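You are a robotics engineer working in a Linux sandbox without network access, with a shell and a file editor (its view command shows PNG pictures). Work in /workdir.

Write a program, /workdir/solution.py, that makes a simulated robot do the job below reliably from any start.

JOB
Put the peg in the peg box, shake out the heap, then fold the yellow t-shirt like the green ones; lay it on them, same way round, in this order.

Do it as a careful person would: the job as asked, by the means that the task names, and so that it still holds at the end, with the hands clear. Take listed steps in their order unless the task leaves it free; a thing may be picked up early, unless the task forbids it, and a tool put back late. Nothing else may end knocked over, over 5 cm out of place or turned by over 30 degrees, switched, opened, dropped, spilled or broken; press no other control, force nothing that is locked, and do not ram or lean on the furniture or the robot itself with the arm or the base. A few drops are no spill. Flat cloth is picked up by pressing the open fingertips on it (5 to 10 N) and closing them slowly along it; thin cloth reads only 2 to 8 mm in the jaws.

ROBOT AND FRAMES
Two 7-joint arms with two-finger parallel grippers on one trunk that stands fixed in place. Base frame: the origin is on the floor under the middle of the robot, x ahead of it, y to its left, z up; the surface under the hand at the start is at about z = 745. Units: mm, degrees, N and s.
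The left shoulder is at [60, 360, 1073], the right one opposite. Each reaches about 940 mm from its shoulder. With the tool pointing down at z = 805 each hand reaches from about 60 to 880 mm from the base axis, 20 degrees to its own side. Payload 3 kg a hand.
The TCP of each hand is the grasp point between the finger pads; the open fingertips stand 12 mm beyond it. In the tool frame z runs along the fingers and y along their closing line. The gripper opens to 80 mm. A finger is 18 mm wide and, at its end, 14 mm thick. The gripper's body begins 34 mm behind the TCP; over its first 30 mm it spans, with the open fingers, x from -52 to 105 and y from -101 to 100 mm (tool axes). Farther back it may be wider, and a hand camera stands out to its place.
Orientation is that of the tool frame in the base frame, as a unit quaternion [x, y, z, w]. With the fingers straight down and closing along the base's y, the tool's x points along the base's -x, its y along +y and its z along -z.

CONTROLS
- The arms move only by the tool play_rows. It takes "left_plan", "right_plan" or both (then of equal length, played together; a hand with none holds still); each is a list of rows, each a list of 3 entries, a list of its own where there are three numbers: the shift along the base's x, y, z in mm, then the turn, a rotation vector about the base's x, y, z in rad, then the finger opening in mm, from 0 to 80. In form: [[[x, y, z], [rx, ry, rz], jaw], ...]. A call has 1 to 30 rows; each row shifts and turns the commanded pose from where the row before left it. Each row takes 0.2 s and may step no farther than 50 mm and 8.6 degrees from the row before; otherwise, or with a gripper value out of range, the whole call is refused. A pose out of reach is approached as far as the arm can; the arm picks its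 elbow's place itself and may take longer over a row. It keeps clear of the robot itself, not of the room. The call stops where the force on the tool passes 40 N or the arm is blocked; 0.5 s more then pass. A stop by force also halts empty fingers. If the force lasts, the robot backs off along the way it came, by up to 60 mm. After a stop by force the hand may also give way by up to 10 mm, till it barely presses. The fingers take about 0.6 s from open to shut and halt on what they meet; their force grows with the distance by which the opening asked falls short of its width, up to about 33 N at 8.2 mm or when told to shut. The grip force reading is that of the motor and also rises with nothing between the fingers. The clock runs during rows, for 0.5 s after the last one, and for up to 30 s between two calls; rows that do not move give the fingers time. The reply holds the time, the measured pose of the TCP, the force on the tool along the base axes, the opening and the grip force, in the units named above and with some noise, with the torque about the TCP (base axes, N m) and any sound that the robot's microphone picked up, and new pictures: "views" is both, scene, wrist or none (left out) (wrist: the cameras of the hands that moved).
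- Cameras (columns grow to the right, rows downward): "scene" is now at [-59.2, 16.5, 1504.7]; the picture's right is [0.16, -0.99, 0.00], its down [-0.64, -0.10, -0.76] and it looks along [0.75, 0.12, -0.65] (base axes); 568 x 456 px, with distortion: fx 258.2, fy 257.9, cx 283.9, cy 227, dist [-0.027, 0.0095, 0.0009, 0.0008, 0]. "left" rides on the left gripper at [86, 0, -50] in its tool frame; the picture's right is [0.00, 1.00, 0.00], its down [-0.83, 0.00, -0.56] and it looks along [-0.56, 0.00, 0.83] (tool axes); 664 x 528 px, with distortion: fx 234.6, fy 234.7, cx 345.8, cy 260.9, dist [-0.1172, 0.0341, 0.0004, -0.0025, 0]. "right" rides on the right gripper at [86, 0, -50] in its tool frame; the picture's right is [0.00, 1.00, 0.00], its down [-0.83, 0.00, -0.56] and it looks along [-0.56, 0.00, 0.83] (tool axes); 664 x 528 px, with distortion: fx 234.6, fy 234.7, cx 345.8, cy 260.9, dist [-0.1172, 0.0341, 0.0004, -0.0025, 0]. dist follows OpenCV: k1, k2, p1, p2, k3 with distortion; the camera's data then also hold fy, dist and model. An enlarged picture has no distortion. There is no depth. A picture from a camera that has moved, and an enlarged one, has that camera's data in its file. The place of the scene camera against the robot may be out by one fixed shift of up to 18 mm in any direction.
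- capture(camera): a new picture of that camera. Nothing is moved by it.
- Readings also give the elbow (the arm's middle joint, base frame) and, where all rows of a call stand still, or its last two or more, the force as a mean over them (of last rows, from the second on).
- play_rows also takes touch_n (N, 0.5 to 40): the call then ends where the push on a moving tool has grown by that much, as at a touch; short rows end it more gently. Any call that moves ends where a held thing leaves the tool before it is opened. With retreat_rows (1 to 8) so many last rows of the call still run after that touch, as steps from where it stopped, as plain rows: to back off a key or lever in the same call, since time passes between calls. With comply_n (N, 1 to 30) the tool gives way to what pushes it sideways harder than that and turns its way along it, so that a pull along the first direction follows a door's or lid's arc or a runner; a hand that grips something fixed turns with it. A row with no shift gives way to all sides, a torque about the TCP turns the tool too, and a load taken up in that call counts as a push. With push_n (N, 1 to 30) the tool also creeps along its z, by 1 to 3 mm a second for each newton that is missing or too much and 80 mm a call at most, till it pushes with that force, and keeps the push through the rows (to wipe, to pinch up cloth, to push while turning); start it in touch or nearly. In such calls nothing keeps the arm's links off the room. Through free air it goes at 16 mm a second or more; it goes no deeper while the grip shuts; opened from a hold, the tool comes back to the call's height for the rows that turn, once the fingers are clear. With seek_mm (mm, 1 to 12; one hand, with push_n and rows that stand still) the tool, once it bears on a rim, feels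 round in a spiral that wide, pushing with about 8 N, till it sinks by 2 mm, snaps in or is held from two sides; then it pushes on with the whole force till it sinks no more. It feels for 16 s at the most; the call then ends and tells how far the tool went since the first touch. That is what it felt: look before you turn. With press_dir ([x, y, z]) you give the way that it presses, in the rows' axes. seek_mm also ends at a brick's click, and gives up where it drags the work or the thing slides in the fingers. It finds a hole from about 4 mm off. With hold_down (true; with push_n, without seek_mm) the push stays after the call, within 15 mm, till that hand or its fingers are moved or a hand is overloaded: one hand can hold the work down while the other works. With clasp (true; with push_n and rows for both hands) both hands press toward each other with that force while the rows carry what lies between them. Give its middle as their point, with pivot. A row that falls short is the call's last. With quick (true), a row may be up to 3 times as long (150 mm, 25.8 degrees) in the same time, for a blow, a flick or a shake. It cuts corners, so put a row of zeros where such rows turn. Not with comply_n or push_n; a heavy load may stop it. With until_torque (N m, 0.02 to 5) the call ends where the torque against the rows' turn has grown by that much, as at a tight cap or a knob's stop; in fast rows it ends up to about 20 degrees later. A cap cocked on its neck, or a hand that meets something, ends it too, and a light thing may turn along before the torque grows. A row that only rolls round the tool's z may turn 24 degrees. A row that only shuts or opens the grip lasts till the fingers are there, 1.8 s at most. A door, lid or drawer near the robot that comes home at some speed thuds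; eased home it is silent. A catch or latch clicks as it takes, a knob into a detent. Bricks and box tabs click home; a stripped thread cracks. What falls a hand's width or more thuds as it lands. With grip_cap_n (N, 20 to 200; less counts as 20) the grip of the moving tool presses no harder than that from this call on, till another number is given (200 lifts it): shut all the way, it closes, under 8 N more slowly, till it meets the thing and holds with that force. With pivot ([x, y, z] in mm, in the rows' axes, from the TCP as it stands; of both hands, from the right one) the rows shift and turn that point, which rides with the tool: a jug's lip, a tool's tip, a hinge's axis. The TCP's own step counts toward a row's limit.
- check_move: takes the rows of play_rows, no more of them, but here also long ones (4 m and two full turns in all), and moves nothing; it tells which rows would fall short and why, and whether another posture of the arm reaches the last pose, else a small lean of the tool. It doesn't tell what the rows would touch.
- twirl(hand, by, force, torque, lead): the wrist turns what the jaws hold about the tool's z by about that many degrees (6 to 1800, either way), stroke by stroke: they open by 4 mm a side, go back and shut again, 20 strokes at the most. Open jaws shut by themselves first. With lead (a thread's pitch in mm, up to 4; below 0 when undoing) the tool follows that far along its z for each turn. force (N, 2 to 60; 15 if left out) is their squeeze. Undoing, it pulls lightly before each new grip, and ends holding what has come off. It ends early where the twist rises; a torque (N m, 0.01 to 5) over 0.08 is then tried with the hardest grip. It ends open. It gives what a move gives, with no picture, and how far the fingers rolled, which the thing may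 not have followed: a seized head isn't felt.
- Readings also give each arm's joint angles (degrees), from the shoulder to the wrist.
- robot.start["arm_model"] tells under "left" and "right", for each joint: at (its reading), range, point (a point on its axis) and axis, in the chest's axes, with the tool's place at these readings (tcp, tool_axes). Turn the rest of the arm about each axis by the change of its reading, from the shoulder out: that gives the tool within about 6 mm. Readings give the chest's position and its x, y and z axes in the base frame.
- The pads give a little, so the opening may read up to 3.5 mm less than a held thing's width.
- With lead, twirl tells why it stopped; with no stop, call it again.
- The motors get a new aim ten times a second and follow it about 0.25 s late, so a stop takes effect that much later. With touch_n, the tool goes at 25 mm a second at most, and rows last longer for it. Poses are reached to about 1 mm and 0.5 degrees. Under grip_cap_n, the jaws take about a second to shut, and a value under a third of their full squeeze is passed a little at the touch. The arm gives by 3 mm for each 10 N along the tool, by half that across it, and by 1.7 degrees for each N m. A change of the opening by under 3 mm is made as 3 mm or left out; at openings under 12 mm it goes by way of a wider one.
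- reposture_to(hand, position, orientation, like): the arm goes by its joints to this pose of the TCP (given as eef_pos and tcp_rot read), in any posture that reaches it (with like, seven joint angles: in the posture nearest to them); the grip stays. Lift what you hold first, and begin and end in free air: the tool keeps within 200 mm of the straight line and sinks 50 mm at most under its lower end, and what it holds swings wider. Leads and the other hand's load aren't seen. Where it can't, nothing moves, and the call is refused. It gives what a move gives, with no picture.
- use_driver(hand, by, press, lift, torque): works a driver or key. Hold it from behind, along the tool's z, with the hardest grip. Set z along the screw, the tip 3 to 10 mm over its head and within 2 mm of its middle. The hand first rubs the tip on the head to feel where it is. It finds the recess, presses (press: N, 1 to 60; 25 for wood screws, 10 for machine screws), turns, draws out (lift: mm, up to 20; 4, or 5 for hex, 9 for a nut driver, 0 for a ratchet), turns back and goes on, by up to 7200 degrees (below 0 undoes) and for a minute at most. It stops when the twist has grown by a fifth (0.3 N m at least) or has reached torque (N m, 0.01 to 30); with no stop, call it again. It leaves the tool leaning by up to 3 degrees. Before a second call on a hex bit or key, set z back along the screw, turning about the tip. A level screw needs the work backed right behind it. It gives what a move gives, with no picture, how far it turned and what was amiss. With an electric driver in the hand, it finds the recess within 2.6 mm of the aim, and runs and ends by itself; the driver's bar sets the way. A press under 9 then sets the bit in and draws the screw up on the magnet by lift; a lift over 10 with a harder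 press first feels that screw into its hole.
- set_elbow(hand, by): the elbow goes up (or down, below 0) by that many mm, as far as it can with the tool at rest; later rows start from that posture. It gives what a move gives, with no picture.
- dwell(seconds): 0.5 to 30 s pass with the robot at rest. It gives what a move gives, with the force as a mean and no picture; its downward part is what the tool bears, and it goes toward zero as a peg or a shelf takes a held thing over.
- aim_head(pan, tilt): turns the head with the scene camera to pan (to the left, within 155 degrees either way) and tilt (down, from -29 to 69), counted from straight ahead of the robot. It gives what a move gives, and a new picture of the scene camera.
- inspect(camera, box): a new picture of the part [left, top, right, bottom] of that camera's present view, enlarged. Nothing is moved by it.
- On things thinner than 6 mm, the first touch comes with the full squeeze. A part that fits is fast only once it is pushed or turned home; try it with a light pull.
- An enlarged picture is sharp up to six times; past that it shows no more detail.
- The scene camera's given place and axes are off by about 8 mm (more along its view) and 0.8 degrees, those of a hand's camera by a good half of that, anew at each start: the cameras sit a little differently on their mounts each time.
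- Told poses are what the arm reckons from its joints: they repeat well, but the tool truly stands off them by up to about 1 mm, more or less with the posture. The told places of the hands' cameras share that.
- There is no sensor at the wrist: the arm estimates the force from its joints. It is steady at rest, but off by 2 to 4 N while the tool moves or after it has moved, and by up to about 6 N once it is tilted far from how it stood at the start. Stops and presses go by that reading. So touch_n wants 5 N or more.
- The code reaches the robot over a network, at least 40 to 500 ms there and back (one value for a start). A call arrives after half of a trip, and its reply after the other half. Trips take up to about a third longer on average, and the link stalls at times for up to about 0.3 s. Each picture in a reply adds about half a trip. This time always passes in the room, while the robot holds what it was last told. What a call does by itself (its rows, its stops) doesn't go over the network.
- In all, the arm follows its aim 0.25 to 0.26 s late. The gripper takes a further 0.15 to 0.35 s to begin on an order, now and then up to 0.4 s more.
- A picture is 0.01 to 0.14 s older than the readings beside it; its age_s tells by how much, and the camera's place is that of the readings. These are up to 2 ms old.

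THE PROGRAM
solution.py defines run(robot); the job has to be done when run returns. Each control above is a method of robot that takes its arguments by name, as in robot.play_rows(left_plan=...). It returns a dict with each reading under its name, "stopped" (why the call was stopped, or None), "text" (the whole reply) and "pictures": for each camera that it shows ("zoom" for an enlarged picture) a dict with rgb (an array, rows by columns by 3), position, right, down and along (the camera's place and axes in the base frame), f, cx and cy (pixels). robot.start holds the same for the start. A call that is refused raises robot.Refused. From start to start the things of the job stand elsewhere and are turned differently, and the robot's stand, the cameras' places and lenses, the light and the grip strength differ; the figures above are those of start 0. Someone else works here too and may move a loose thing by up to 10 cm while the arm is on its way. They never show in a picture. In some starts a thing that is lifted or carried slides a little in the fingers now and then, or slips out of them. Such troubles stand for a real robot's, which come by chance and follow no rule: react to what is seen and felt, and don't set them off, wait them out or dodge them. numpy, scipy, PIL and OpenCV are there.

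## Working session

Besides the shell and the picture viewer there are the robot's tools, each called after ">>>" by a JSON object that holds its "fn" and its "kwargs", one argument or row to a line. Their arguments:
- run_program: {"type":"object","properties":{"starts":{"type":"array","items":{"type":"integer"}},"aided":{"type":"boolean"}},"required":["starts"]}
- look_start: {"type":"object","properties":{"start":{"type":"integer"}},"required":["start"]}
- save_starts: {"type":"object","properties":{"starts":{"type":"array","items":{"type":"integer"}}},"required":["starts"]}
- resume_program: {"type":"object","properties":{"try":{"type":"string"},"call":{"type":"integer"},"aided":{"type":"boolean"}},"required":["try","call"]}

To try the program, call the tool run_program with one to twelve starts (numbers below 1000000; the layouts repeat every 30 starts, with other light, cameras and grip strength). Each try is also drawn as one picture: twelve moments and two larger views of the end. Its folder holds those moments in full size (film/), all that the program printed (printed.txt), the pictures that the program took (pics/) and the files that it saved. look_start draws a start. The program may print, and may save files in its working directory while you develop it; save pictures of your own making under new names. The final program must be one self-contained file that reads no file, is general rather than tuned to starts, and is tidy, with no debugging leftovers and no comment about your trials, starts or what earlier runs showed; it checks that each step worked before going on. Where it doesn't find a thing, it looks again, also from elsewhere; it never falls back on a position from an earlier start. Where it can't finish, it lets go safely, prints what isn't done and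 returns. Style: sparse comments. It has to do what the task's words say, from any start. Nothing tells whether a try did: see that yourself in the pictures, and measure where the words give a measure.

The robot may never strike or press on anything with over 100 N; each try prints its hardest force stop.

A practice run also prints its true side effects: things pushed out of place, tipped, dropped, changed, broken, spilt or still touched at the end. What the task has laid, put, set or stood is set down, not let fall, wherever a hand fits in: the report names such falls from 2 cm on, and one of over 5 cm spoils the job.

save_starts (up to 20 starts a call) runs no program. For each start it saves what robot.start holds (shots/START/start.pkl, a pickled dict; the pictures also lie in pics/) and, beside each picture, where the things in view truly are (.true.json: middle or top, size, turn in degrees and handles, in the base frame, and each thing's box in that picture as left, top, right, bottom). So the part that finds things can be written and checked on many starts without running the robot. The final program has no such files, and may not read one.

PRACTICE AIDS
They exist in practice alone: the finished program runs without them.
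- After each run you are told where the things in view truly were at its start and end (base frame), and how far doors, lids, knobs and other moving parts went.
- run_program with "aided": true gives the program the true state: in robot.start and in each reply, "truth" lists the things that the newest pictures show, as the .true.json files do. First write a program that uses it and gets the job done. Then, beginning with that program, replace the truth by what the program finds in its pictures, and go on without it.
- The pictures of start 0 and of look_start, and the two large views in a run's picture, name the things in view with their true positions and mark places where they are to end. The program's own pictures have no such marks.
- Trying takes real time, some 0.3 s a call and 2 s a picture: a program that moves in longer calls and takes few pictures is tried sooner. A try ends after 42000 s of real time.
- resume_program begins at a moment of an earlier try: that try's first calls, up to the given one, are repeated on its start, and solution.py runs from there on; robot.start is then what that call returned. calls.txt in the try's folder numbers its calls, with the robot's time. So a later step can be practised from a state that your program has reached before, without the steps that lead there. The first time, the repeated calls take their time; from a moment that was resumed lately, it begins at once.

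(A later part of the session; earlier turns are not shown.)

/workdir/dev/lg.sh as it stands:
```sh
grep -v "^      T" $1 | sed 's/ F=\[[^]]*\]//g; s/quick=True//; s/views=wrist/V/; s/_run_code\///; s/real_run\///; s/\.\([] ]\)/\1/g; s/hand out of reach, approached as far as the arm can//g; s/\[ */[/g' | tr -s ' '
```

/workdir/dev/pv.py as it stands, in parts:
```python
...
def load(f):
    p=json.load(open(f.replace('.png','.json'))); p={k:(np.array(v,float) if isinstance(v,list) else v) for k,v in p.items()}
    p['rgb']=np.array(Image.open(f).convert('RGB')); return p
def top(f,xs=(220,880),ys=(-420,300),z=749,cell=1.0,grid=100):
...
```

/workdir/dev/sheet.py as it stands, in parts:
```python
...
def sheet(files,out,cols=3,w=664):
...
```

>>> {"fn": "run_program", "kwargs": {
  "starts": [61,74,72,68,76,60,62,63,69,87,65,86],
  "aided": true
}}

```text
start 61: the program ran to its end; ended at 137 s after 47 calls; force stops 0; side effects: none; picture: runs/009_start61/film.png
truly, at the start (base frame, mm): peg middle [644.0, 435.0, 763.0], turned 93.0 degrees; peg pot top [685.0, 317.0, 759.0], turned -90.0 degrees; yellow t-shirt middle [773.0, -251.0, 777.0], its own corners (two of the hem, then the upper outer ends) [[698.0, -276.0, 746.0], [766.0, -249.0, 746.0], [847.0, -333.0, 746.0], [700.0, -191.0, 746.0]], the middle of its top edge [860.0, -250.0, 750.0], 20% lying open; peg box middle [685.0, 317.0, 777.0], turned -90.0 degrees; folded green t-shirt middle [448.0, 397.0, 776.0], turned -97.0 degrees; small board middle [685.0, 365.0, 750.0], turned -90.0 degrees; folded green t-shirt middle [458.0, 394.0, 755.0], turned -100.0 degrees
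truly, at the end (base frame, mm): peg middle [683.0, 320.0, 767.0], turned 134.0 degrees; peg pot top [685.0, 317.0, 759.0], turned -90.0 degrees; yellow t-shirt middle [630.0, -124.0, 751.0], its own corners (two of the hem, then the upper outer ends) [[726.0, 140.0, 750.0], [545.0, -79.0, 760.0], [731.0, -318.0, 774.0], [434.0, 1.0, 752.0]], the middle of its top edge [512.0, -252.0, 747.0], 66% lying open; folded green t-shirt middle [448.0, 397.0, 776.0], turned -97.0 degrees; folded green t-shirt middle [458.0, 394.0, 755.0], turned -100.0 degrees; peg box middle [685.0, 317.0, 777.0], turned -90.0 degrees; small board middle [685.0, 365.0, 750.0], turned -90.0 degrees; red-checked towel middle [820.0, 586.0, 771.0], its own corners [[805.0, 566.0, 746.0], [922.0, 549.0, 752.0], [796.0, 543.0, 794.0], [688.0, 554.0, 754.0]], 16% lying open
STUCK time cap collar

start 74: the program ran to its end; ended at 152 s after 50 calls; force stops 0; side effects: none; picture: runs/009_start74/film.png
truly, at the start (base frame, mm): peg middle [597.0, 519.0, 763.0], turned 123.0 degrees; peg pot top [631.0, 367.0, 759.0], turned -90.0 degrees; yellow t-shirt middle [765.0, -211.0, 777.0], its own corners (two of the hem, then the upper outer ends) [[686.0, -208.0, 746.0], [759.0, -207.0, 746.0], [804.0, -314.0, 746.0], [718.0, -129.0, 746.0]], the middle of its top edge [846.0, -242.0, 750.0], 21% lying open; peg box middle [631.0, 367.0, 777.0], turned -90.0 degrees; folded green t-shirt middle [393.0, 455.0, 776.0], turned -88.0 degrees; folded green t-shirt middle [403.0, 460.0, 755.0], turned -90.0 degrees; small board middle [631.0, 415.0, 750.0], turned -90.0 degrees
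truly, at the end (base frame, mm): peg middle [626.0, 367.0, 767.0], turned 131.0 degrees; peg pot top [632.0, 367.0, 759.0], turned -90.0 degrees; yellow t-shirt middle [509.0, 61.0, 750.0], its own corners (two of the hem, then the upper outer ends) [[709.0, -102.0, 747.0], [684.0, 173.0, 748.0], [475.0, 293.0, 750.0], [376.0, -164.0, 753.0]], the middle of its top edge [330.0, 90.0, 747.0], 86% lying open; peg box middle [632.0, 367.0, 777.0], turned -90.0 degrees; folded green t-shirt middle [393.0, 455.0, 776.0], turned -88.0 degrees; small board middle [631.0, 415.0, 750.0], turned -90.0 degrees; folded green t-shirt middle [403.0, 460.0, 755.0], turned -90.0 degrees; red-checked towel middle [770.0, 636.0, 771.0], its own corners [[755.0, 616.0, 746.0], [873.0, 599.0, 752.0], [746.0, 593.0, 794.0], [638.0, 604.0, 754.0]], 16% lying open
STUCK time cap collar

start 72: the program ran to its end; ended at 149 s after 48 calls; force stops 0; side effects: none; picture: runs/009_start72/film.png
truly, at the start (base frame, mm): peg middle [646.0, 445.0, 763.0], turned -68.0 degrees; peg pot top [635.0, 317.0, 759.0], turned -90.0 degrees; yellow t-shirt middle [729.0, -288.0, 777.0], its own corners (two of the hem, then the upper outer ends) [[651.0, -301.0, 746.0], [722.0, -286.0, 746.0], [788.0, -382.0, 746.0], [666.0, -217.0, 746.0]], the middle of its top edge [815.0, -302.0, 750.0], 21% lying open; folded green t-shirt middle [407.0, 408.0, 776.0], turned -93.0 degrees; folded green t-shirt middle [417.0, 408.0, 755.0], turned -95.0 degrees; peg box middle [635.0, 317.0, 777.0], turned -90.0 degrees; small board middle [635.0, 365.0, 750.0], turned -90.0 degrees
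truly, at the end (base frame, mm): peg middle [635.0, 314.0, 767.0], turned -48.0 degrees; peg pot top [635.0, 317.0, 759.0], turned -90.0 degrees; yellow t-shirt middle [637.0, -107.0, 754.0], its own corners (two of the hem, then the upper outer ends) [[522.0, -72.0, 751.0], [733.0, 139.0, 754.0], [440.0, 4.0, 746.0], [741.0, -349.0, 760.0]], the middle of its top edge [550.0, -236.0, 747.0], 58% lying open; folded green t-shirt middle [407.0, 408.0, 776.0], turned -93.0 degrees; peg box middle [635.0, 317.0, 777.0], turned -90.0 degrees; folded green t-shirt middle [417.0, 408.0, 755.0], turned -95.0 degrees; small board middle [635.0, 365.0, 750.0], turned -90.0 degrees; red-checked towel middle [770.0, 586.0, 771.0], its own corners [[755.0, 566.0, 746.0], [873.0, 549.0, 752.0], [746.0, 543.0, 794.0], [638.0, 554.0, 754.0]], 16% lying open
STUCK time cap collar

start 68: the program ran to its end; ended at 141 s after 47 calls; force stops 0; side effects: none; picture: runs/009_start68/film.png
truly, at the start (base frame, mm): peg middle [638.0, 435.0, 763.0], turned -10.0 degrees; peg pot top [649.0, 317.0, 759.0], turned -85.0 degrees; yellow t-shirt middle [746.0, -299.0, 777.0], its own corners (two of the hem, then the upper outer ends) [[668.0, -311.0, 746.0], [739.0, -296.0, 746.0], [805.0, -393.0, 746.0], [684.0, -228.0, 746.0]], the middle of its top edge [832.0, -313.0, 750.0], 21% lying open; folded green t-shirt middle [394.0, 381.0, 776.0], turned -82.0 degrees; peg box middle [649.0, 317.0, 777.0], turned -85.0 degrees; folded green t-shirt middle [405.0, 391.0, 755.0], turned -84.0 degrees; small board middle [645.0, 365.0, 750.0], turned -85.0 degrees
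truly, at the end (base frame, mm): peg middle [650.0, 314.0, 767.0], turned -43.0 degrees; peg pot top [649.0, 317.0, 759.0], turned -85.0 degrees; yellow t-shirt middle [619.0, -135.0, 751.0], its own corners (two of the hem, then the upper outer ends) [[736.0, 130.0, 753.0], [516.0, -91.0, 766.0], [738.0, -341.0, 777.0], [424.0, -17.0, 754.0]], the middle of its top edge [508.0, -264.0, 747.0], 67% lying open; folded green t-shirt middle [394.0, 381.0, 776.0], turned -82.0 degrees; peg box middle [649.0, 317.0, 777.0], turned -85.0 degrees; folded green t-shirt middle [405.0, 391.0, 755.0], turned -84.0 degrees; small board middle [645.0, 365.0, 750.0], turned -85.0 degrees; red-checked towel middle [770.0, 586.0, 771.0], its own corners [[755.0, 566.0, 746.0], [872.0, 549.0, 752.0], [746.0, 543.0, 794.0], [638.0, 554.0, 754.0]], 16% lying open
STUCK time cap collar

start 76: the program ran to its end; ended at 141 s after 47 calls; force stops 0; side effects: none; picture: runs/009_start76/film.png
truly, at the start (base frame, mm): peg middle [635.0, 385.0, 763.0], turned -15.0 degrees; peg pot top [635.0, 267.0, 759.0], turned -90.0 degrees; yellow t-shirt middle [713.0, -329.0, 777.0], its own corners (two of the hem, then the upper outer ends) [[634.0, -333.0, 746.0], [706.0, -326.0, 746.0], [762.0, -429.0, 746.0], [659.0, -252.0, 746.0]], the middle of its top edge [797.0, -353.0, 750.0], 21% lying open; peg box middle [635.0, 267.0, 777.0], turned -90.0 degrees; small board middle [635.0, 315.0, 750.0], turned -90.0 degrees; folded green t-shirt middle [407.0, 366.0, 776.0], turned -94.0 degrees; folded green t-shirt middle [417.0, 365.0, 755.0], turned -97.0 degrees
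truly, at the end (base frame, mm): peg middle [637.0, 266.0, 767.0], turned -48.0 degrees; peg pot top [635.0, 267.0, 759.0], turned -90.0 degrees; yellow t-shirt middle [629.0, -179.0, 750.0], its own corners (two of the hem, then the upper outer ends) [[730.0, 84.0, 748.0], [548.0, -129.0, 761.0], [743.0, -407.0, 778.0], [421.0, -65.0, 753.0]], the middle of its top edge [514.0, -310.0, 747.0], 72% lying open; folded green t-shirt middle [407.0, 366.0, 776.0], turned -94.0 degrees; folded green t-shirt middle [417.0, 365.0, 755.0], turned -97.0 degrees; peg box middle [635.0, 267.0, 777.0], turned -90.0 degrees; small board middle [635.0, 315.0, 750.0], turned -90.0 degrees; red-checked towel middle [770.0, 536.0, 771.0], its own corners [[755.0, 516.0, 746.0], [872.0, 499.0, 752.0], [746.0, 493.0, 794.0], [638.0, 504.0, 754.0]], 16% lying open
STUCK time cap collar

start 60: the program ran to its end; ended at 174 s after 56 calls; force stops 0; side effects: none; picture: runs/009_start60/film.png
truly, at the start (base frame, mm): peg middle [657.0, 488.0, 763.0], turned 9.0 degrees; peg pot top [685.0, 367.0, 759.0], turned -90.0 degrees; yellow t-shirt middle [844.0, -253.0, 777.0], its own corners (two of the hem, then the upper outer ends) [[767.0, -232.0, 746.0], [839.0, -248.0, 746.0], [859.0, -363.0, 746.0], [817.0, -163.0, 746.0]], the middle of its top edge [916.0, -302.0, 750.0], 20% lying open; peg box middle [685.0, 367.0, 777.0], turned -90.0 degrees; small board middle [685.0, 415.0, 750.0], turned -90.0 degrees; folded green t-shirt middle [444.0, 469.0, 776.0], turned -80.0 degrees; folded green t-shirt middle [455.0, 481.0, 755.0], turned -82.0 degrees
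truly, at the end (base frame, mm): peg middle [688.0, 365.0, 767.0], turned -48.0 degrees; peg pot top [685.0, 367.0, 759.0], turned -90.0 degrees; yellow t-shirt middle [624.0, -75.0, 750.0], its own corners (two of the hem, then the upper outer ends) [[730.0, 191.0, 757.0], [519.0, -42.0, 764.0], [736.0, -321.0, 768.0], [434.0, 55.0, 751.0]], the middle of its top edge [510.0, -199.0, 747.0], 67% lying open; folded green t-shirt middle [444.0, 469.0, 776.0], turned -80.0 degrees; folded green t-shirt middle [455.0, 481.0, 755.0], turned -82.0 degrees; peg box middle [685.0, 367.0, 777.0], turned -90.0 degrees; small board middle [685.0, 415.0, 750.0], turned -90.0 degrees
STUCK time cap collar

start 62: the program ran to its end; ended at 156 s after 46 calls; force stops 0; side effects: none; picture: runs/009_start62/film.png
truly, at the start (base frame, mm): peg middle [652.0, 407.0, 763.0], turned 66.0 degrees; peg pot top [635.0, 267.0, 759.0], turned -90.0 degrees; yellow t-shirt middle [779.0, -361.0, 777.0], its own corners (two of the hem, then the upper outer ends) [[701.0, -372.0, 746.0], [772.0, -358.0, 746.0], [837.0, -456.0, 746.0], [718.0, -289.0, 746.0]], the middle of its top edge [865.0, -377.0, 750.0], 21% lying open; peg box middle [635.0, 267.0, 777.0], turned -90.0 degrees; small board middle [635.0, 315.0, 750.0], turned -90.0 degrees; folded green t-shirt middle [370.0, 368.0, 776.0], turned -87.0 degrees; folded green t-shirt middle [381.0, 374.0, 755.0], turned -90.0 degrees
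truly, at the end (base frame, mm): peg middle [636.0, 271.0, 767.0], turned 50.0 degrees; peg pot top [635.0, 267.0, 759.0], turned -90.0 degrees; yellow t-shirt middle [627.0, -178.0, 751.0], its own corners (two of the hem, then the upper outer ends) [[735.0, 88.0, 758.0], [528.0, -145.0, 765.0], [724.0, -397.0, 781.0], [440.0, -55.0, 751.0]], the middle of its top edge [514.0, -299.0, 747.0], 66% lying open; folded green t-shirt middle [370.0, 368.0, 776.0], turned -87.0 degrees; peg box middle [635.0, 267.0, 777.0], turned -90.0 degrees; folded green t-shirt middle [381.0, 374.0, 755.0], turned -90.0 degrees; small board middle [635.0, 315.0, 750.0], turned -90.0 degrees; red-checked towel middle [770.0, 536.0, 771.0], its own corners [[755.0, 516.0, 746.0], [873.0, 499.0, 752.0], [746.0, 493.0, 794.0], [638.0, 504.0, 754.0]], 16% lying open
STUCK time cap collar

start 63: the program ran to its end; ended at 140 s after 47 calls; force stops 0; side effects: none; picture: runs/009_start63/film.png
truly, at the start (base frame, mm): peg middle [659.0, 342.0, 763.0], turned -34.0 degrees; peg pot top [685.0, 217.0, 759.0], turned -90.0 degrees; yellow t-shirt middle [810.0, -370.0, 777.0], its own corners (two of the hem, then the upper outer ends) [[732.0, -384.0, 746.0], [803.0, -367.0, 746.0], [871.0, -463.0, 746.0], [747.0, -300.0, 746.0]], the middle of its top edge [896.0, -383.0, 750.0], 21% lying open; peg box middle [685.0, 217.0, 777.0], turned -90.0 degrees; small board middle [685.0, 265.0, 750.0], turned -90.0 degrees; folded green t-shirt middle [436.0, 304.0, 776.0], turned -97.0 degrees; folded green t-shirt middle [446.0, 301.0, 755.0], turned -99.0 degrees
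truly, at the end (base frame, mm): peg middle [686.0, 215.0, 767.0], turned -49.0 degrees; peg pot top [685.0, 217.0, 759.0], turned -90.0 degrees; yellow t-shirt middle [628.0, -229.0, 750.0], its own corners (two of the hem, then the upper outer ends) [[738.0, 40.0, 753.0], [521.0, -196.0, 762.0], [732.0, -432.0, 776.0], [435.0, -106.0, 748.0]], the middle of its top edge [517.0, -356.0, 747.0], 66% lying open; folded green t-shirt middle [436.0, 304.0, 776.0], turned -97.0 degrees; folded green t-shirt middle [446.0, 301.0, 755.0], turned -99.0 degrees; small board middle [685.0, 265.0, 750.0], turned -90.0 degrees; peg box middle [685.0, 217.0, 777.0], turned -90.0 degrees; red-checked towel middle [820.0, 486.0, 771.0], its own corners [[805.0, 466.0, 746.0], [922.0, 449.0, 752.0], [796.0, 443.0, 794.0], [688.0, 454.0, 754.0]], 16% lying open
STUCK time cap collar

start 69: the program ran to its end; ended at 160 s after 49 calls; force stops 0; side effects: none; picture: runs/009_start69/film.png
truly, at the start (base frame, mm): peg middle [650.0, 216.0, 763.0], turned 92.0 degrees; peg pot top [635.0, 67.0, 759.0], turned -90.0 degrees; yellow t-shirt middle [673.0, -548.0, 777.0], its own corners (two of the hem, then the upper outer ends) [[595.0, -563.0, 746.0], [666.0, -546.0, 746.0], [735.0, -640.0, 746.0], [609.0, -479.0, 746.0]], the middle of its top edge [759.0, -560.0, 750.0], 21% lying open; peg box middle [635.0, 67.0, 777.0], turned -90.0 degrees; small board middle [635.0, 115.0, 750.0], turned -90.0 degrees; folded green t-shirt middle [407.0, 144.0, 776.0], turned -92.0 degrees; folded green t-shirt middle [417.0, 145.0, 755.0], turned -95.0 degrees
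truly, at the end (base frame, mm): peg middle [632.0, 69.0, 767.0], turned 134.0 degrees; peg pot top [635.0, 67.0, 759.0], turned -90.0 degrees; yellow t-shirt middle [559.0, -413.0, 758.0], its own corners (two of the hem, then the upper outer ends) [[730.0, -253.0, 747.0], [534.0, -322.0, 766.0], [497.0, -656.0, 766.0], [580.0, -229.0, 757.0]], the middle of its top edge [547.0, -452.0, 778.0], 39% lying open; red-checked towel middle [770.0, 336.0, 771.0], its own corners [[755.0, 316.0, 746.0], [873.0, 299.0, 752.0], [746.0, 293.0, 794.0], [638.0, 304.0, 754.0]], 16% lying open; folded green t-shirt middle [407.0, 144.0, 776.0], turned -92.0 degrees; folded green t-shirt middle [417.0, 145.0, 755.0], turned -95.0 degrees; small board middle [635.0, 115.0, 750.0], turned -90.0 degrees; peg box middle [635.0, 67.0, 777.0], turned -90.0 degrees
STUCK time cap collar

start 87: the program ran to its end; ended at 143 s after 46 calls; force stops 0; side effects: none; picture: runs/009_start87/film.png
truly, at the start (base frame, mm): peg middle [696.0, 324.0, 763.0], turned -65.0 degrees; peg pot top [751.0, 169.0, 759.0], turned -87.0 degrees; yellow t-shirt middle [830.0, -441.0, 777.0], its own corners (two of the hem, then the upper outer ends) [[752.0, -457.0, 746.0], [823.0, -439.0, 746.0], [893.0, -532.0, 746.0], [764.0, -373.0, 746.0]], the middle of its top edge [916.0, -451.0, 750.0], 21% lying open; folded green t-shirt middle [509.0, 277.0, 776.0], turned -85.0 degrees; folded green t-shirt middle [521.0, 284.0, 755.0], turned -88.0 degrees; peg box middle [751.0, 169.0, 777.0], turned -87.0 degrees; small board middle [749.0, 217.0, 750.0], turned -87.0 degrees
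truly, at the end (base frame, mm): peg middle [752.0, 168.0, 767.0], turned -45.0 degrees; peg pot top [751.0, 169.0, 759.0], turned -87.0 degrees; yellow t-shirt middle [631.0, -277.0, 750.0], its own corners (two of the hem, then the upper outer ends) [[730.0, -24.0, 763.0], [528.0, -240.0, 764.0], [729.0, -483.0, 782.0], [442.0, -150.0, 751.0]], the middle of its top edge [520.0, -399.0, 747.0], 66% lying open; folded green t-shirt middle [509.0, 277.0, 776.0], turned -85.0 degrees; folded green t-shirt middle [521.0, 284.0, 755.0], turned -88.0 degrees; small board middle [749.0, 217.0, 750.0], turned -87.0 degrees; peg box middle [751.0, 169.0, 777.0], turned -87.0 degrees; red-checked towel middle [870.0, 437.0, 771.0], its own corners [[855.0, 416.0, 746.0], [972.0, 399.0, 752.0], [846.0, 393.0, 794.0], [738.0, 405.0, 754.0]], 16% lying open
STUCK time cap collar

start 65: the program ran to its end; ended at 162 s after 56 calls; force stops 0; side effects: none; picture: runs/009_start65/film.png
truly, at the start (base frame, mm): peg middle [684.0, 222.0, 763.0], turned 166.0 degrees; peg pot top [685.0, 117.0, 759.0], turned -90.0 degrees; yellow t-shirt middle [802.0, -498.0, 777.0], its own corners (two of the hem, then the upper outer ends) [[726.0, -520.0, 746.0], [795.0, -496.0, 746.0], [872.0, -584.0, 746.0], [732.0, -435.0, 746.0]], the middle of its top edge [889.0, -502.0, 750.0], 21% lying open; peg box middle [685.0, 117.0, 777.0], turned -90.0 degrees; folded green t-shirt middle [442.0, 209.0, 776.0], turned -86.0 degrees; small board middle [685.0, 165.0, 750.0], turned -90.0 degrees; folded green t-shirt middle [454.0, 216.0, 755.0], turned -88.0 degrees
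truly, at the end (base frame, mm): peg middle [684.0, 121.0, 767.0], turned 133.0 degrees; peg pot top [685.0, 117.0, 759.0], turned -90.0 degrees; yellow t-shirt middle [485.0, -194.0, 749.0], its own corners (two of the hem, then the upper outer ends) [[715.0, -45.0, 747.0], [666.0, -341.0, 747.0], [377.0, -434.0, 757.0], [381.0, 50.0, 752.0]], the middle of its top edge [292.0, -190.0, 747.0], 96% lying open; folded green t-shirt middle [442.0, 209.0, 776.0], turned -86.0 degrees; folded green t-shirt middle [454.0, 216.0, 755.0], turned -88.0 degrees; small board middle [685.0, 165.0, 750.0], turned -90.0 degrees; red-checked towel middle [820.0, 386.0, 771.0], its own corners [[805.0, 366.0, 746.0], [923.0, 349.0, 752.0], [796.0, 343.0, 794.0], [688.0, 354.0, 754.0]], 16% lying open; peg box middle [685.0, 117.0, 777.0], turned -90.0 degrees
STUCK time cap flat

start 86: the program ran to its end; ended at 144 s after 48 calls; force stops 0; side effects: none; picture: runs/009_start86/film.png
truly, at the start (base frame, mm): peg middle [703.0, 455.0, 759.0], turned 129.0 degrees; peg pot top [753.0, 268.0, 759.0], turned -89.0 degrees; yellow t-shirt middle [814.0, -335.0, 777.0], its own corners (two of the hem, then the upper outer ends) [[736.0, -349.0, 746.0], [807.0, -333.0, 746.0], [874.0, -428.0, 746.0], [751.0, -265.0, 746.0]], the middle of its top edge [900.0, -348.0, 750.0], 20% lying open; folded green t-shirt middle [497.0, 334.0, 776.0], turned -94.0 degrees; folded green t-shirt middle [507.0, 333.0, 755.0], turned -96.0 degrees; peg box middle [753.0, 268.0, 777.0], turned -89.0 degrees; small board middle [752.0, 316.0, 750.0], turned -89.0 degrees
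truly, at the end (base frame, mm): peg middle [750.0, 259.0, 767.0], turned 132.0 degrees; peg pot top [752.0, 269.0, 759.0], turned -89.0 degrees; yellow t-shirt middle [626.0, -154.0, 751.0], its own corners (two of the hem, then the upper outer ends) [[456.0, -305.0, 750.0], [441.0, -4.0, 747.0], [724.0, 90.0, 758.0], [723.0, -396.0, 764.0]], the middle of its top edge [634.0, -155.0, 751.0], 72% lying open; folded green t-shirt middle [497.0, 334.0, 776.0], turned -94.0 degrees; folded green t-shirt middle [507.0, 333.0, 755.0], turned -96.0 degrees; peg box middle [752.0, 269.0, 777.0], turned -89.0 degrees; small board middle [752.0, 316.0, 750.0], turned -89.0 degrees
STUCK time cap collar
```

```bash
cd /workdir; for d in runs/009_*; do echo == $d $(grep "^#" $d/log.txt | tail -1 | cut -c1-22); grep -E "NOTE (collar|flat)|TUNE" $d/log.txt | cut -c1-110; done; sh dev/lg.sh runs/009_start61/log.txt | sed 's/q=\[[^]]*\]//g' | cut -c1-200 | head -32; ls runs/009_start61/pics | grep png
```

```text
== runs/009_start60 #56 +3818 t=None [_run
TUNE {'shoulder': 155, 'hem': 20, 'pitch': 10, 'push': 10, 'flip': True, 'stack_open': 50, 'crease': False}
NOTE collar [442.1, -82.9] -172.3 4.2
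NOTE collar [511.9, -178.8] -140.7 2.7
NOTE flat [315.8, 5.4] 178.2 1.7 [245.7, 220.2] 2728
NOTE collar [503.0, -200.2] -142.0 1.6
== runs/009_start61 #47 +3278 t=None [_run
TUNE {'shoulder': 135, 'hem': 20, 'pitch': 8, 'push': 10, 'flip': True, 'stack_open': 50, 'crease': True}
NOTE collar [503.5, -238.2] -138.6 1.7
NOTE flat [328.1, -0.8] 181.0 6.1 [227.7, 246.3] 2668
NOTE collar [506.0, -259.4] -141.3 1.6
== runs/009_start62 #46 +3459 t=None [_run
TUNE {'shoulder': 135, 'hem': 20, 'pitch': 8, 'push': 10, 'flip': True, 'stack_open': 50, 'crease': True}
NOTE collar [528.0, -221.1] -154.0 1.4
NOTE flat [291.9, -51.9] 181.6 2.9 [220.5, 167.8] 2652
NOTE collar [501.8, -309.4] -140.8 1.7
== runs/009_start63 #47 +3329 t=None [_run
TUNE {'shoulder': 175, 'hem': 20, 'pitch': 0, 'push': 10, 'flip': True, 'stack_open': 50, 'crease': True}
NOTE collar [507.2, -345.4] -138.3 1.4
NOTE flat [286.9, -88.9] 179.3 2.6 [236.3, 253.8] 2712
NOTE collar [509.3, -364.4] -140.7 1.5
== runs/009_start65 #56 +3562 t=None [_run
TUNE {'shoulder': 175, 'hem': 20, 'pitch': 0, 'push': 10, 'flip': True, 'stack_open': 50, 'crease': True}
NOTE collar [506.7, -440.2] -139.0 1.4
NOTE flat [286.1, -185.8] 178.7 4.8 [242.2, 254.5] 2688
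NOTE collar [511.1, -455.3] -139.4 1.2
NOTE flat [281.6, -181.6] 177.0 3.8 [239.1, 254.6] 0
== runs/009_start68 #47 +3256 t=None [_run
TUNE {'shoulder': 175, 'hem': 20, 'pitch': 0, 'push': 10, 'flip': True, 'stack_open': 50, 'crease': True}
NOTE collar [508.3, -247.3] -137.0 1.7
NOTE flat [307.3, 7.2] 178.2 3.6 [241.6, 256.2] 2724
NOTE collar [500.5, -275.9] -138.0 2.2
== runs/009_start69 #49 +3790 t=None [_run
TUNE {'shoulder': 155, 'hem': 20, 'pitch': 10, 'push': 10, 'flip': True, 'stack_open': 50, 'crease': False}
NOTE collar [502.6, -496.7] -136.5 2.5
NOTE flat [264.7, -246.6] 180.3 5.6 [242.2, 233.5] 2784
NOTE collar [484.7, -337.5] -202.4 5.6
== runs/009_start72 #48 +3595 t=None [_run
TUNE {'shoulder': 155, 'hem': 20, 'pitch': 10, 'push': 10, 'flip': True, 'stack_open': 50, 'crease': False}
NOTE collar [442.8, -76.4] -188.1 6.4
NOTE collar [410.3, -98.0] -179.1 6.8
NOTE collar [469.3, -143.8] -155.0 3.6
== runs/009_start74 #50 +3295 t=None [_run
TUNE {'shoulder': 150, 'hem': 20, 'pitch': 10, 'push': 10, 'flip': False, 'stack_open': 50, 'crease': False}
NOTE collar [505.7, -191.5] -135.9 1.7
NOTE flat [319.1, 4.2] 179.4 3.0 [244.1, 250.2] 2696
NOTE collar [312.6, 93.0] -189.4 2.2
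== runs/009_start76 #47 +3193 t=None [_run
TUNE {'shoulder': 150, 'hem': 20, 'pitch': 10, 'push': 10, 'flip': False, 'stack_open': 50, 'crease': False}
NOTE collar [517.3, -292.3] -137.5 1.4
NOTE flat [285.2, -40.3] 179.7 6.9 [241.4, 253.4] 2736
NOTE collar [504.8, -318.1] -137.4 1.3
== runs/009_start86 #48 +3455 t=None [_run
TUNE {'shoulder': 150, 'hem': 20, 'pitch': 10, 'push': 10, 'flip': False, 'stack_open': 50, 'crease': False}
NOTE collar [429.1, -201.1] -174.4 6.7
NOTE collar [412.1, -141.1] -177.8 7.8
NOTE collar [420.0, -183.3] -171.3 7.4
== runs/009_start87 #46 +3300 t=None [_run
TUNE {'shoulder': 135, 'hem': 20, 'pitch': 8, 'push': 10, 'flip': True, 'stack_open': 50, 'crease': True}
NOTE collar [505.7, -396.9] -137.0 1.5
NOTE flat [342.4, -132.9] 178.6 9.3 [237.9, 247.6] 2612
NOTE collar [511.9, -409.8] -141.7 1.1
T0 1798729610.9977002
TUNE {'shoulder': 135, 'hem': 20, 'pitch': 8, 'push': 10, 'flip': True, 'stack_open': 50, 'crease': True}
#1 +9 t=2.4 [stow_peg/survey/look] V rows=5 | l [746 318 1002] o=79.9 
#2 +18 t=4.8 [stow_peg/pick_peg] V rows=8 | l [640 437 850] o=37.7 
#3 +21 t=5.9 [stow_peg/pick_peg] rows=1 | l [643 432 817] o=37.7 
#4 +31 t=9.0 [stow_peg/pick_peg] touch_n=7 rows=6 | l [642 432 767] o=37.7  TEXT ["stopped in row 6 (left hand): the force on the tool changed by as much as was asked; the commanded pose now lies on t
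#5 +38 t=11.4 [stow_peg/pick_peg] grip_cap_n=20 rows=3 | l [643 432 771] o=16.3 
#6 +44 t=12.6 [stow_peg/pick_peg] rows=3 | l [642 432 845] o=16.0 
#7 +52 t=14.1 [stow_peg/<genexpr>/place_peg/look] V rows=5 | l [727 268 912] o=16.0 
#8 +60 t=15.8 [stow_peg/<genexpr>/place_peg] rows=4 | l [686 319 836] o=16.0 
#9 +72 t=19.2 [stow_peg/<genexpr>/place_peg] touch_n=6 rows=8 | l [686 318 775] o=16.0  TEXT ["stopped in row 8 (left hand): the force on the tool changed by as much as was asked; the commanded pose n
#10 +76 t=20.6 [stow_peg/<genexpr>/place_peg] rows=2 | l [686 318 777] o=25.8 
#11 +78 t=21.8 [stow_peg/<genexpr>/place_peg] grip_cap_n=200 rows=3 | l [686 318 865] o=25.8 
#12 +83 t=23.8 [stow_peg/survey/look] V rows=7 | l [728 377 1002] o=25.8 
#13 +89 t=26.0 [view_pile/look] V rows=5 | l [515 380 1071] o=25.8  | r [520 -390 1035] o=79.9 
AREA 276.0 250.0 -103.072 [759 -251] PILE [444 400] -7.125015258789067 214.5955352783203 179.3696746826172
#14 +95 t=28.5 [shake_out/view_cloth/look] V rows=6 | l [519 390 1036] o=79.9  | r [769 -260 1052] o=79.9 
#15 +149 t=32.1 [shake_out/open_heap] rows=8 | r [779 -250 815] o=5.8 
#16 +340 t=36.7 [shake_out/open_heap/trail] rows=19 | r [610 107 791] o=5.4 
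#17 +379 t=37.4 [shake_out/open_heap/put_down] rows=1 | r [610 107 791] o=5.4 
#18 +455 t=39.5 [shake_out/open_heap/put_down/let_go] rows=4 | l [520 391 1114] o=39.8  | r [610 106 868] o=39.4 
#19 +479 t=41.7 [shake_out/view_cloth/look] V rows=8 | l [520 389 1035] o=79.9  | r [657 -103 1143] o=79.6 
#20 +499 t=45.0 [shake_out/pinch_tip/pinch] rows=10 | r [602 -122 769] o=39.4 
#21 +747 t=51.4 [shake_out/pinch_tip/pinch] push_n=7 rows=5 | r [602 -121 760] o=3.7 
#22 +928 t=57.0 [shake_out/spread/trail] rows=24 | r [469 -364 787] o=3.7 
#23 +1004 t=59.3 [shake_out/spread/look] V rows=8 | l [603 -24 1052] o=79.9 
#24 +1081 t=61.9 [shake_out/spread/pinch_tip/pinch] rows=7 | l [647 89 769] o=39.8 
#25 +1288 t=68.2 [shake_out/spread/pinch_tip/pinch] push_n=7 rows=5 | l [648 88 759] o=3.7 
#26 +1453 t=73.3 [shake_out/spread] rows=22 | l [730 141 773] o=3.7  | r [731 -347 779] o=3.7 
#27 +1508 t=75.2 [shake_out/spread/let_go] rows=4 | l [757 140 850] o=39.4  | r [759 -346 855] o=39.8 
#28 +1520 t=77.5 [shake_out/view_cloth/look] V rows=9 | l [519 390 1035] o=79.6  | r [656 -103 1143] o=79.6 
NOTE collar [503.5, -238.2] -138.6 1.7
000_left.png
000_right.png
000_scene.png
001_left.png
002_left.png
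009_left.png
015_left.png
016_left.png
016_right.png
018_left.png
018_right.png
025_left.png
025_right.png
032_left.png
039_left.png
039_right.png
045_zoom.png
046_left.png
050_left.png
050_right.png
057_left.png
064_left.png
064_right.png
066_zoom.png
```

```bash
cd /workdir; cat dev/sheet.py dev/pv.py; sh dev/lg.sh runs/009_start61/log.txt | sed 's/q=\[[^]]*\]//g' | cut -c1-200 | tail -24; grep "^      T" runs/009_start61/log.txt | uniq | cut -c1-150 | head -30
```

```text
import sys
from PIL import Image, ImageDraw
def sheet(files,out,cols=3,w=664):
    ims=[]
    for f in files:
        im=Image.open(f).convert('RGB') if isinstance(f,str) else Image.fromarray(f[1])
        im=im.resize((w,int(im.height*w/im.width)),Image.LANCZOS)
        ImageDraw.Draw(im).text((3,3),(f.replace('runs/','').replace('/pics','') if isinstance(f,str) else f[0]),fill=(255,0,255))
        ims.append(im)
    h=max(i.height for i in ims); rows=(len(ims)+cols-1)//cols
    S=Image.new('RGB',(cols*w,rows*h))
    for k,i in enumerate(ims): S.paste(i,((k%cols)*w,(k//cols)*h))
    S.save(out)
if __name__=='__main__':
    sheet(sys.argv[4:],sys.argv[1],int(sys.argv[2]),int(sys.argv[3]))
import sys,json,glob; sys.path.insert(0,'/workdir/dev')
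import numpy as np, cv2
from PIL import Image
from sheet import sheet
from base import project
def load(f):
    p=json.load(open(f.replace('.png','.json'))); p={k:(np.array(v,float) if isinstance(v,list) else v) for k,v in p.items()}
    p['rgb']=np.array(Image.open(f).convert('RGB')); return p
def top(f,xs=(220,880),ys=(-420,300),z=749,cell=1.0,grid=100):
    p=load(f) if isinstance(f,str) else f
    x,y=np.meshgrid(np.arange(xs[1],xs[0],-cell),np.arange(ys[1],ys[0],-cell),indexing='ij')
    uv=project(p,np.stack([x,y,x*0+z],-1)).astype(np.float32)
    im=cv2.remap(p['rgb'],uv[...,0],uv[...,1],cv2.INTER_CUBIC)
    for gx in range(0,1200,grid):
        for gy in range(-900,900,grid):
            cv2.drawMarker(im,(int((ys[1]-gy)/cell),int((xs[1]-gx)/cell)),(0,0,255),cv2.MARKER_CROSS,5)
        cv2.putText(im,str(gx),(0,int((xs[1]-gx)/cell)),0,.4,(0,0,255))
    for gy in range(-900,900,grid): cv2.putText(im,str(gy),(int((ys[1]-gy)/cell)-10,im.shape[0]-3),0,.4,(0,0,255))
    return (f.replace('runs/','').replace('/pics','') if isinstance(f,str) else '',im)
NOTE collar [503.5, -238.2] -138.6 1.7
#29 +1544 t=81.4 [shake_out/lay_flat/pinch] rows=12 | l [448 -107 770] o=39.4  | r [628 -309 769] o=39.8 
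#30 +1625 t=83.6 [shake_out/lay_flat/pinch] push_n=7 rows=5 | l [450 -106 760] o=2.7  | r [629 -308 760] o=2.4 
#31 +1746 t=87.9 [shake_out/lay_flat] rows=18 | l [773 135 1130] o=2.7  | r [773 -136 1131] o=2.4 
NOTE hang
#32 +1749 t=None [shake_out/lay_flat/note] inspect camera=scene box=[150, 60, 510, 400]
#33 +1753 t=None [shake_out/lay_flat/note] capture camera=left
#34 +1852 t=91.3 [shake_out/lay_flat] rows=13 | l [380 135 765] o=2.7  | r [380 -136 764] o=2.4 
#35 +1906 t=93.9 [shake_out/lay_flat/let_go] rows=4 | l [352 135 843] o=39.8  | r [353 -134 842] o=40.5 
#36 +1922 t=97.1 [shake_out/view_cloth/look] V rows=9 | l [519 391 1034] o=79.6  | r [595 -0 1141] o=79.9 
NOTE flat [328.1, -0.8] 181.0 6.1 [227.7, 246.3] 2668
#37 +1944 t=100.3 [shake_out/pinch_tip/pinch] rows=10 | r [459 216 770] o=40.1 
#38 +2141 t=106.7 [shake_out/pinch_tip/pinch] push_n=7 rows=5 | r [460 217 760] o=4.1 
#39 +2395 t=112.8 [shake_out/spread/trail] rows=24 | r [471 -363 788] o=3.7 
#40 +2525 t=115.0 [shake_out/spread/look] V rows=8 | l [603 -24 1052] o=79.6 
#41 +2680 t=117.5 [shake_out/spread/pinch_tip/pinch] rows=6 | l [665 32 769] o=39.8 
#42 +3034 t=123.9 [shake_out/spread/pinch_tip/pinch] push_n=7 rows=5 | l [666 31 759] o=3.4 
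#43 +3223 t=129.8 [shake_out/spread] rows=22 | l [729 117 774] o=3.4  | r [730 -324 777] o=3.7 
#44 +3261 t=131.6 [shake_out/spread/let_go] rows=4 | l [757 118 852] o=40.5  | r [757 -324 855] o=39.8 
#45 +3270 t=134.1 [shake_out/view_cloth/look] V rows=9 | l [520 390 1034] o=79.9  | r [658 -103 1142] o=79.9 
#46 +3276 t=136.4 [shake_out/view_cloth/tidy] reposture_to hand=left position=[520.2, 389.5, 1034.4] orientation=[0.383, 0.924, 0.0, 0.001] like=[-3.667788055531428, -10, 0, 130, 0, 60, -48.6960133531
NOTE collar [506.0, -259.4] -141.3 1.6
STUCK time cap collar
#47 +3278 t=None [_run_module_as_main/_run_code] inspect camera=scene box=[150, 60, 510, 400]
      T [[698, -276, 746], [766, -249, 746], [847, -333, 746], [700, -191, 746], [860, -250, 750]] {'top_z': 856.0, 'lies_open': 0.2}
      T [[698, -276, 746], [766, -249, 746], [847, -333, 746], [700, -191, 746], [861, -251, 750]] {'top_z': 834.0, 'lies_open': 0.2}
      T [[646, -61, 772], [608, 8, 775], [661, -50, 747], [597, -135, 755], [645, -89, 747]] {'top_z': 822.0, 'lies_open': 0.19}
      T [[647, -62, 770], [609, 7, 776], [661, -50, 746], [596, -136, 754], [645, -90, 747]] {'top_z': 819.0, 'lies_open': 0.2}
      T [[647, -62, 770], [609, 7, 776], [661, -50, 746], [595, -138, 749], [645, -90, 747]] {'top_z': 819.0, 'lies_open': 0.2}
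      T [[646, -62, 770], [609, 6, 776], [661, -50, 746], [602, -138, 751], [644, -90, 747]] {'top_z': 816.0, 'lies_open': 0.19}
      T [[574, -155, 746], [653, 106, 748], [639, 48, 746], [465, -379, 778], [560, -154, 747]] {'top_z': 789.0, 'lies_open': 0.42}
      T [[574, -155, 746], [653, 105, 748], [639, 48, 746], [466, -379, 778], [560, -154, 747]] {'top_z': 789.0, 'lies_open': 0.42}
      T [[574, -155, 746], [653, 105, 748], [639, 48, 746], [465, -379, 778], [560, -154, 747]] {'top_z': 789.0, 'lies_open': 0.42}
      T [[574, -155, 746], [650, 91, 763], [638, 48, 746], [466, -379, 778], [560, -154, 747]] {'top_z': 789.0, 'lies_open': 0.41}
      T [[548, -64, 751], [730, 145, 777], [422, 14, 751], [730, -362, 769], [511, -234, 747]] {'top_z': 781.0, 'lies_open': 0.67}
      T [[548, -65, 751], [742, 149, 757], [422, 14, 751], [742, -356, 750], [511, -233, 747]] {'top_z': 777.0, 'lies_open': 0.69}
      T [[544, -67, 747], [721, 151, 751], [411, 2, 751], [734, -359, 751], [510, -235, 752]] {'top_z': 777.0, 'lies_open': 0.68}
      T [[761, -136, 747], [780, 166, 746], [795, 201, 1030], [825, -185, 1041], [740, -1, 1117]] {'top_z': 1137.0, 'lies_open': 0.16}
      T [[761, -136, 747], [780, 166, 747], [791, 201, 1028], [824, -189, 1041], [740, -1, 1115]] {'top_z': 1136.0, 'lies_open': 0.16}
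      T [[761, -136, 747], [778, 168, 747], [798, 202, 1030], [825, -187, 1042], [740, -1, 1116]] {'top_z': 1137.0, 'lies_open': 0.16}
      T [[744, -140, 748], [727, 165, 747], [451, 227, 752], [432, -243, 751], [343, 0, 748]] {'top_z': 771.0, 'lies_open': 0.91}
      T [[744, -140, 748], [727, 165, 747], [452, 227, 753], [432, -242, 752], [337, 0, 747]] {'top_z': 771.0, 'lies_open': 0.92}
      T [[744, -140, 748], [727, 165, 747], [451, 228, 751], [432, -242, 752], [337, 0, 747]] {'top_z': 771.0, 'lies_open': 0.92}
      T [[744, -140, 748], [727, 165, 747], [460, 228, 751], [432, -242, 752], [339, 3, 747]] {'top_z': 770.0, 'lies_open': 0.9}
      T [[666, 48, 750], [521, -94, 755], [471, -351, 780], [569, 28, 755], [558, -184, 775]] {'top_z': 796.0, 'lies_open': 0.34}
      T [[666, 48, 750], [521, -94, 755], [470, -352, 779], [569, 28, 755], [558, -184, 775]] {'top_z': 796.0, 'lies_open': 0.34}
      T [[666, 48, 750], [521, -94, 755], [471, -351, 780], [569, 28, 755], [558, -184, 775]] {'top_z': 796.0, 'lies_open': 0.34}
      T [[669, 50, 755], [521, -94, 754], [471, -351, 780], [569, 29, 754], [558, -184, 775]] {'top_z': 796.0, 'lies_open': 0.33}
      T [[729, 137, 771], [545, -78, 760], [729, -312, 769], [434, 1, 752], [513, -252, 748]] {'top_z': 779.0, 'lies_open': 0.65}
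      T [[726, 140, 750], [545, -79, 760], [731, -318, 774], [434, 1, 752], [512, -252, 747]] {'top_z': 779.0, 'lies_open': 0.66}
```

```bash
cd /workdir; cat > dev/v1.py <<'E'
import sys,glob; sys.path.insert(0,'/workdir/dev')
from pv import *
# usage: out run k-th(right pic, view_cloth) starts...
def rights(d):
    out=[]
    for f in sorted(glob.glob(d+'/pics/*_right.png')):
        p=json.load(open(f.replace('.png','.json')))
        if abs(p['position'][2]-1215)<12 and not f.endswith('000_right.png'): out.append(f)
    return out
if __name__=='__main__':
    run=sys.argv[2]; ks=[int(k) for k in sys.argv[3].split(',')]; cols=int(sys.argv[4]); ims=[]
    for d in ([f'runs/{run}_start{s}' for s in sys.argv[5:]] or sorted(glob.glob(f'runs/{run}_*'))):
        R=rights(d)
        for k in ks:
            if -len(R)<=k<len(R):
                y=load(R[k])['position'][1]
                ims.append(top(R[k],(240,840),(y-330,y+330)))
    sheet(ims,sys.argv[1],cols,1600//cols)
E
python3 dev/v1.py out/a.png 009 0 4; python3 dev/v1.py out/b.png 009 1 4;  python3 dev/v1.py out/c.png 009 2 4
```

```text
(no output)
```

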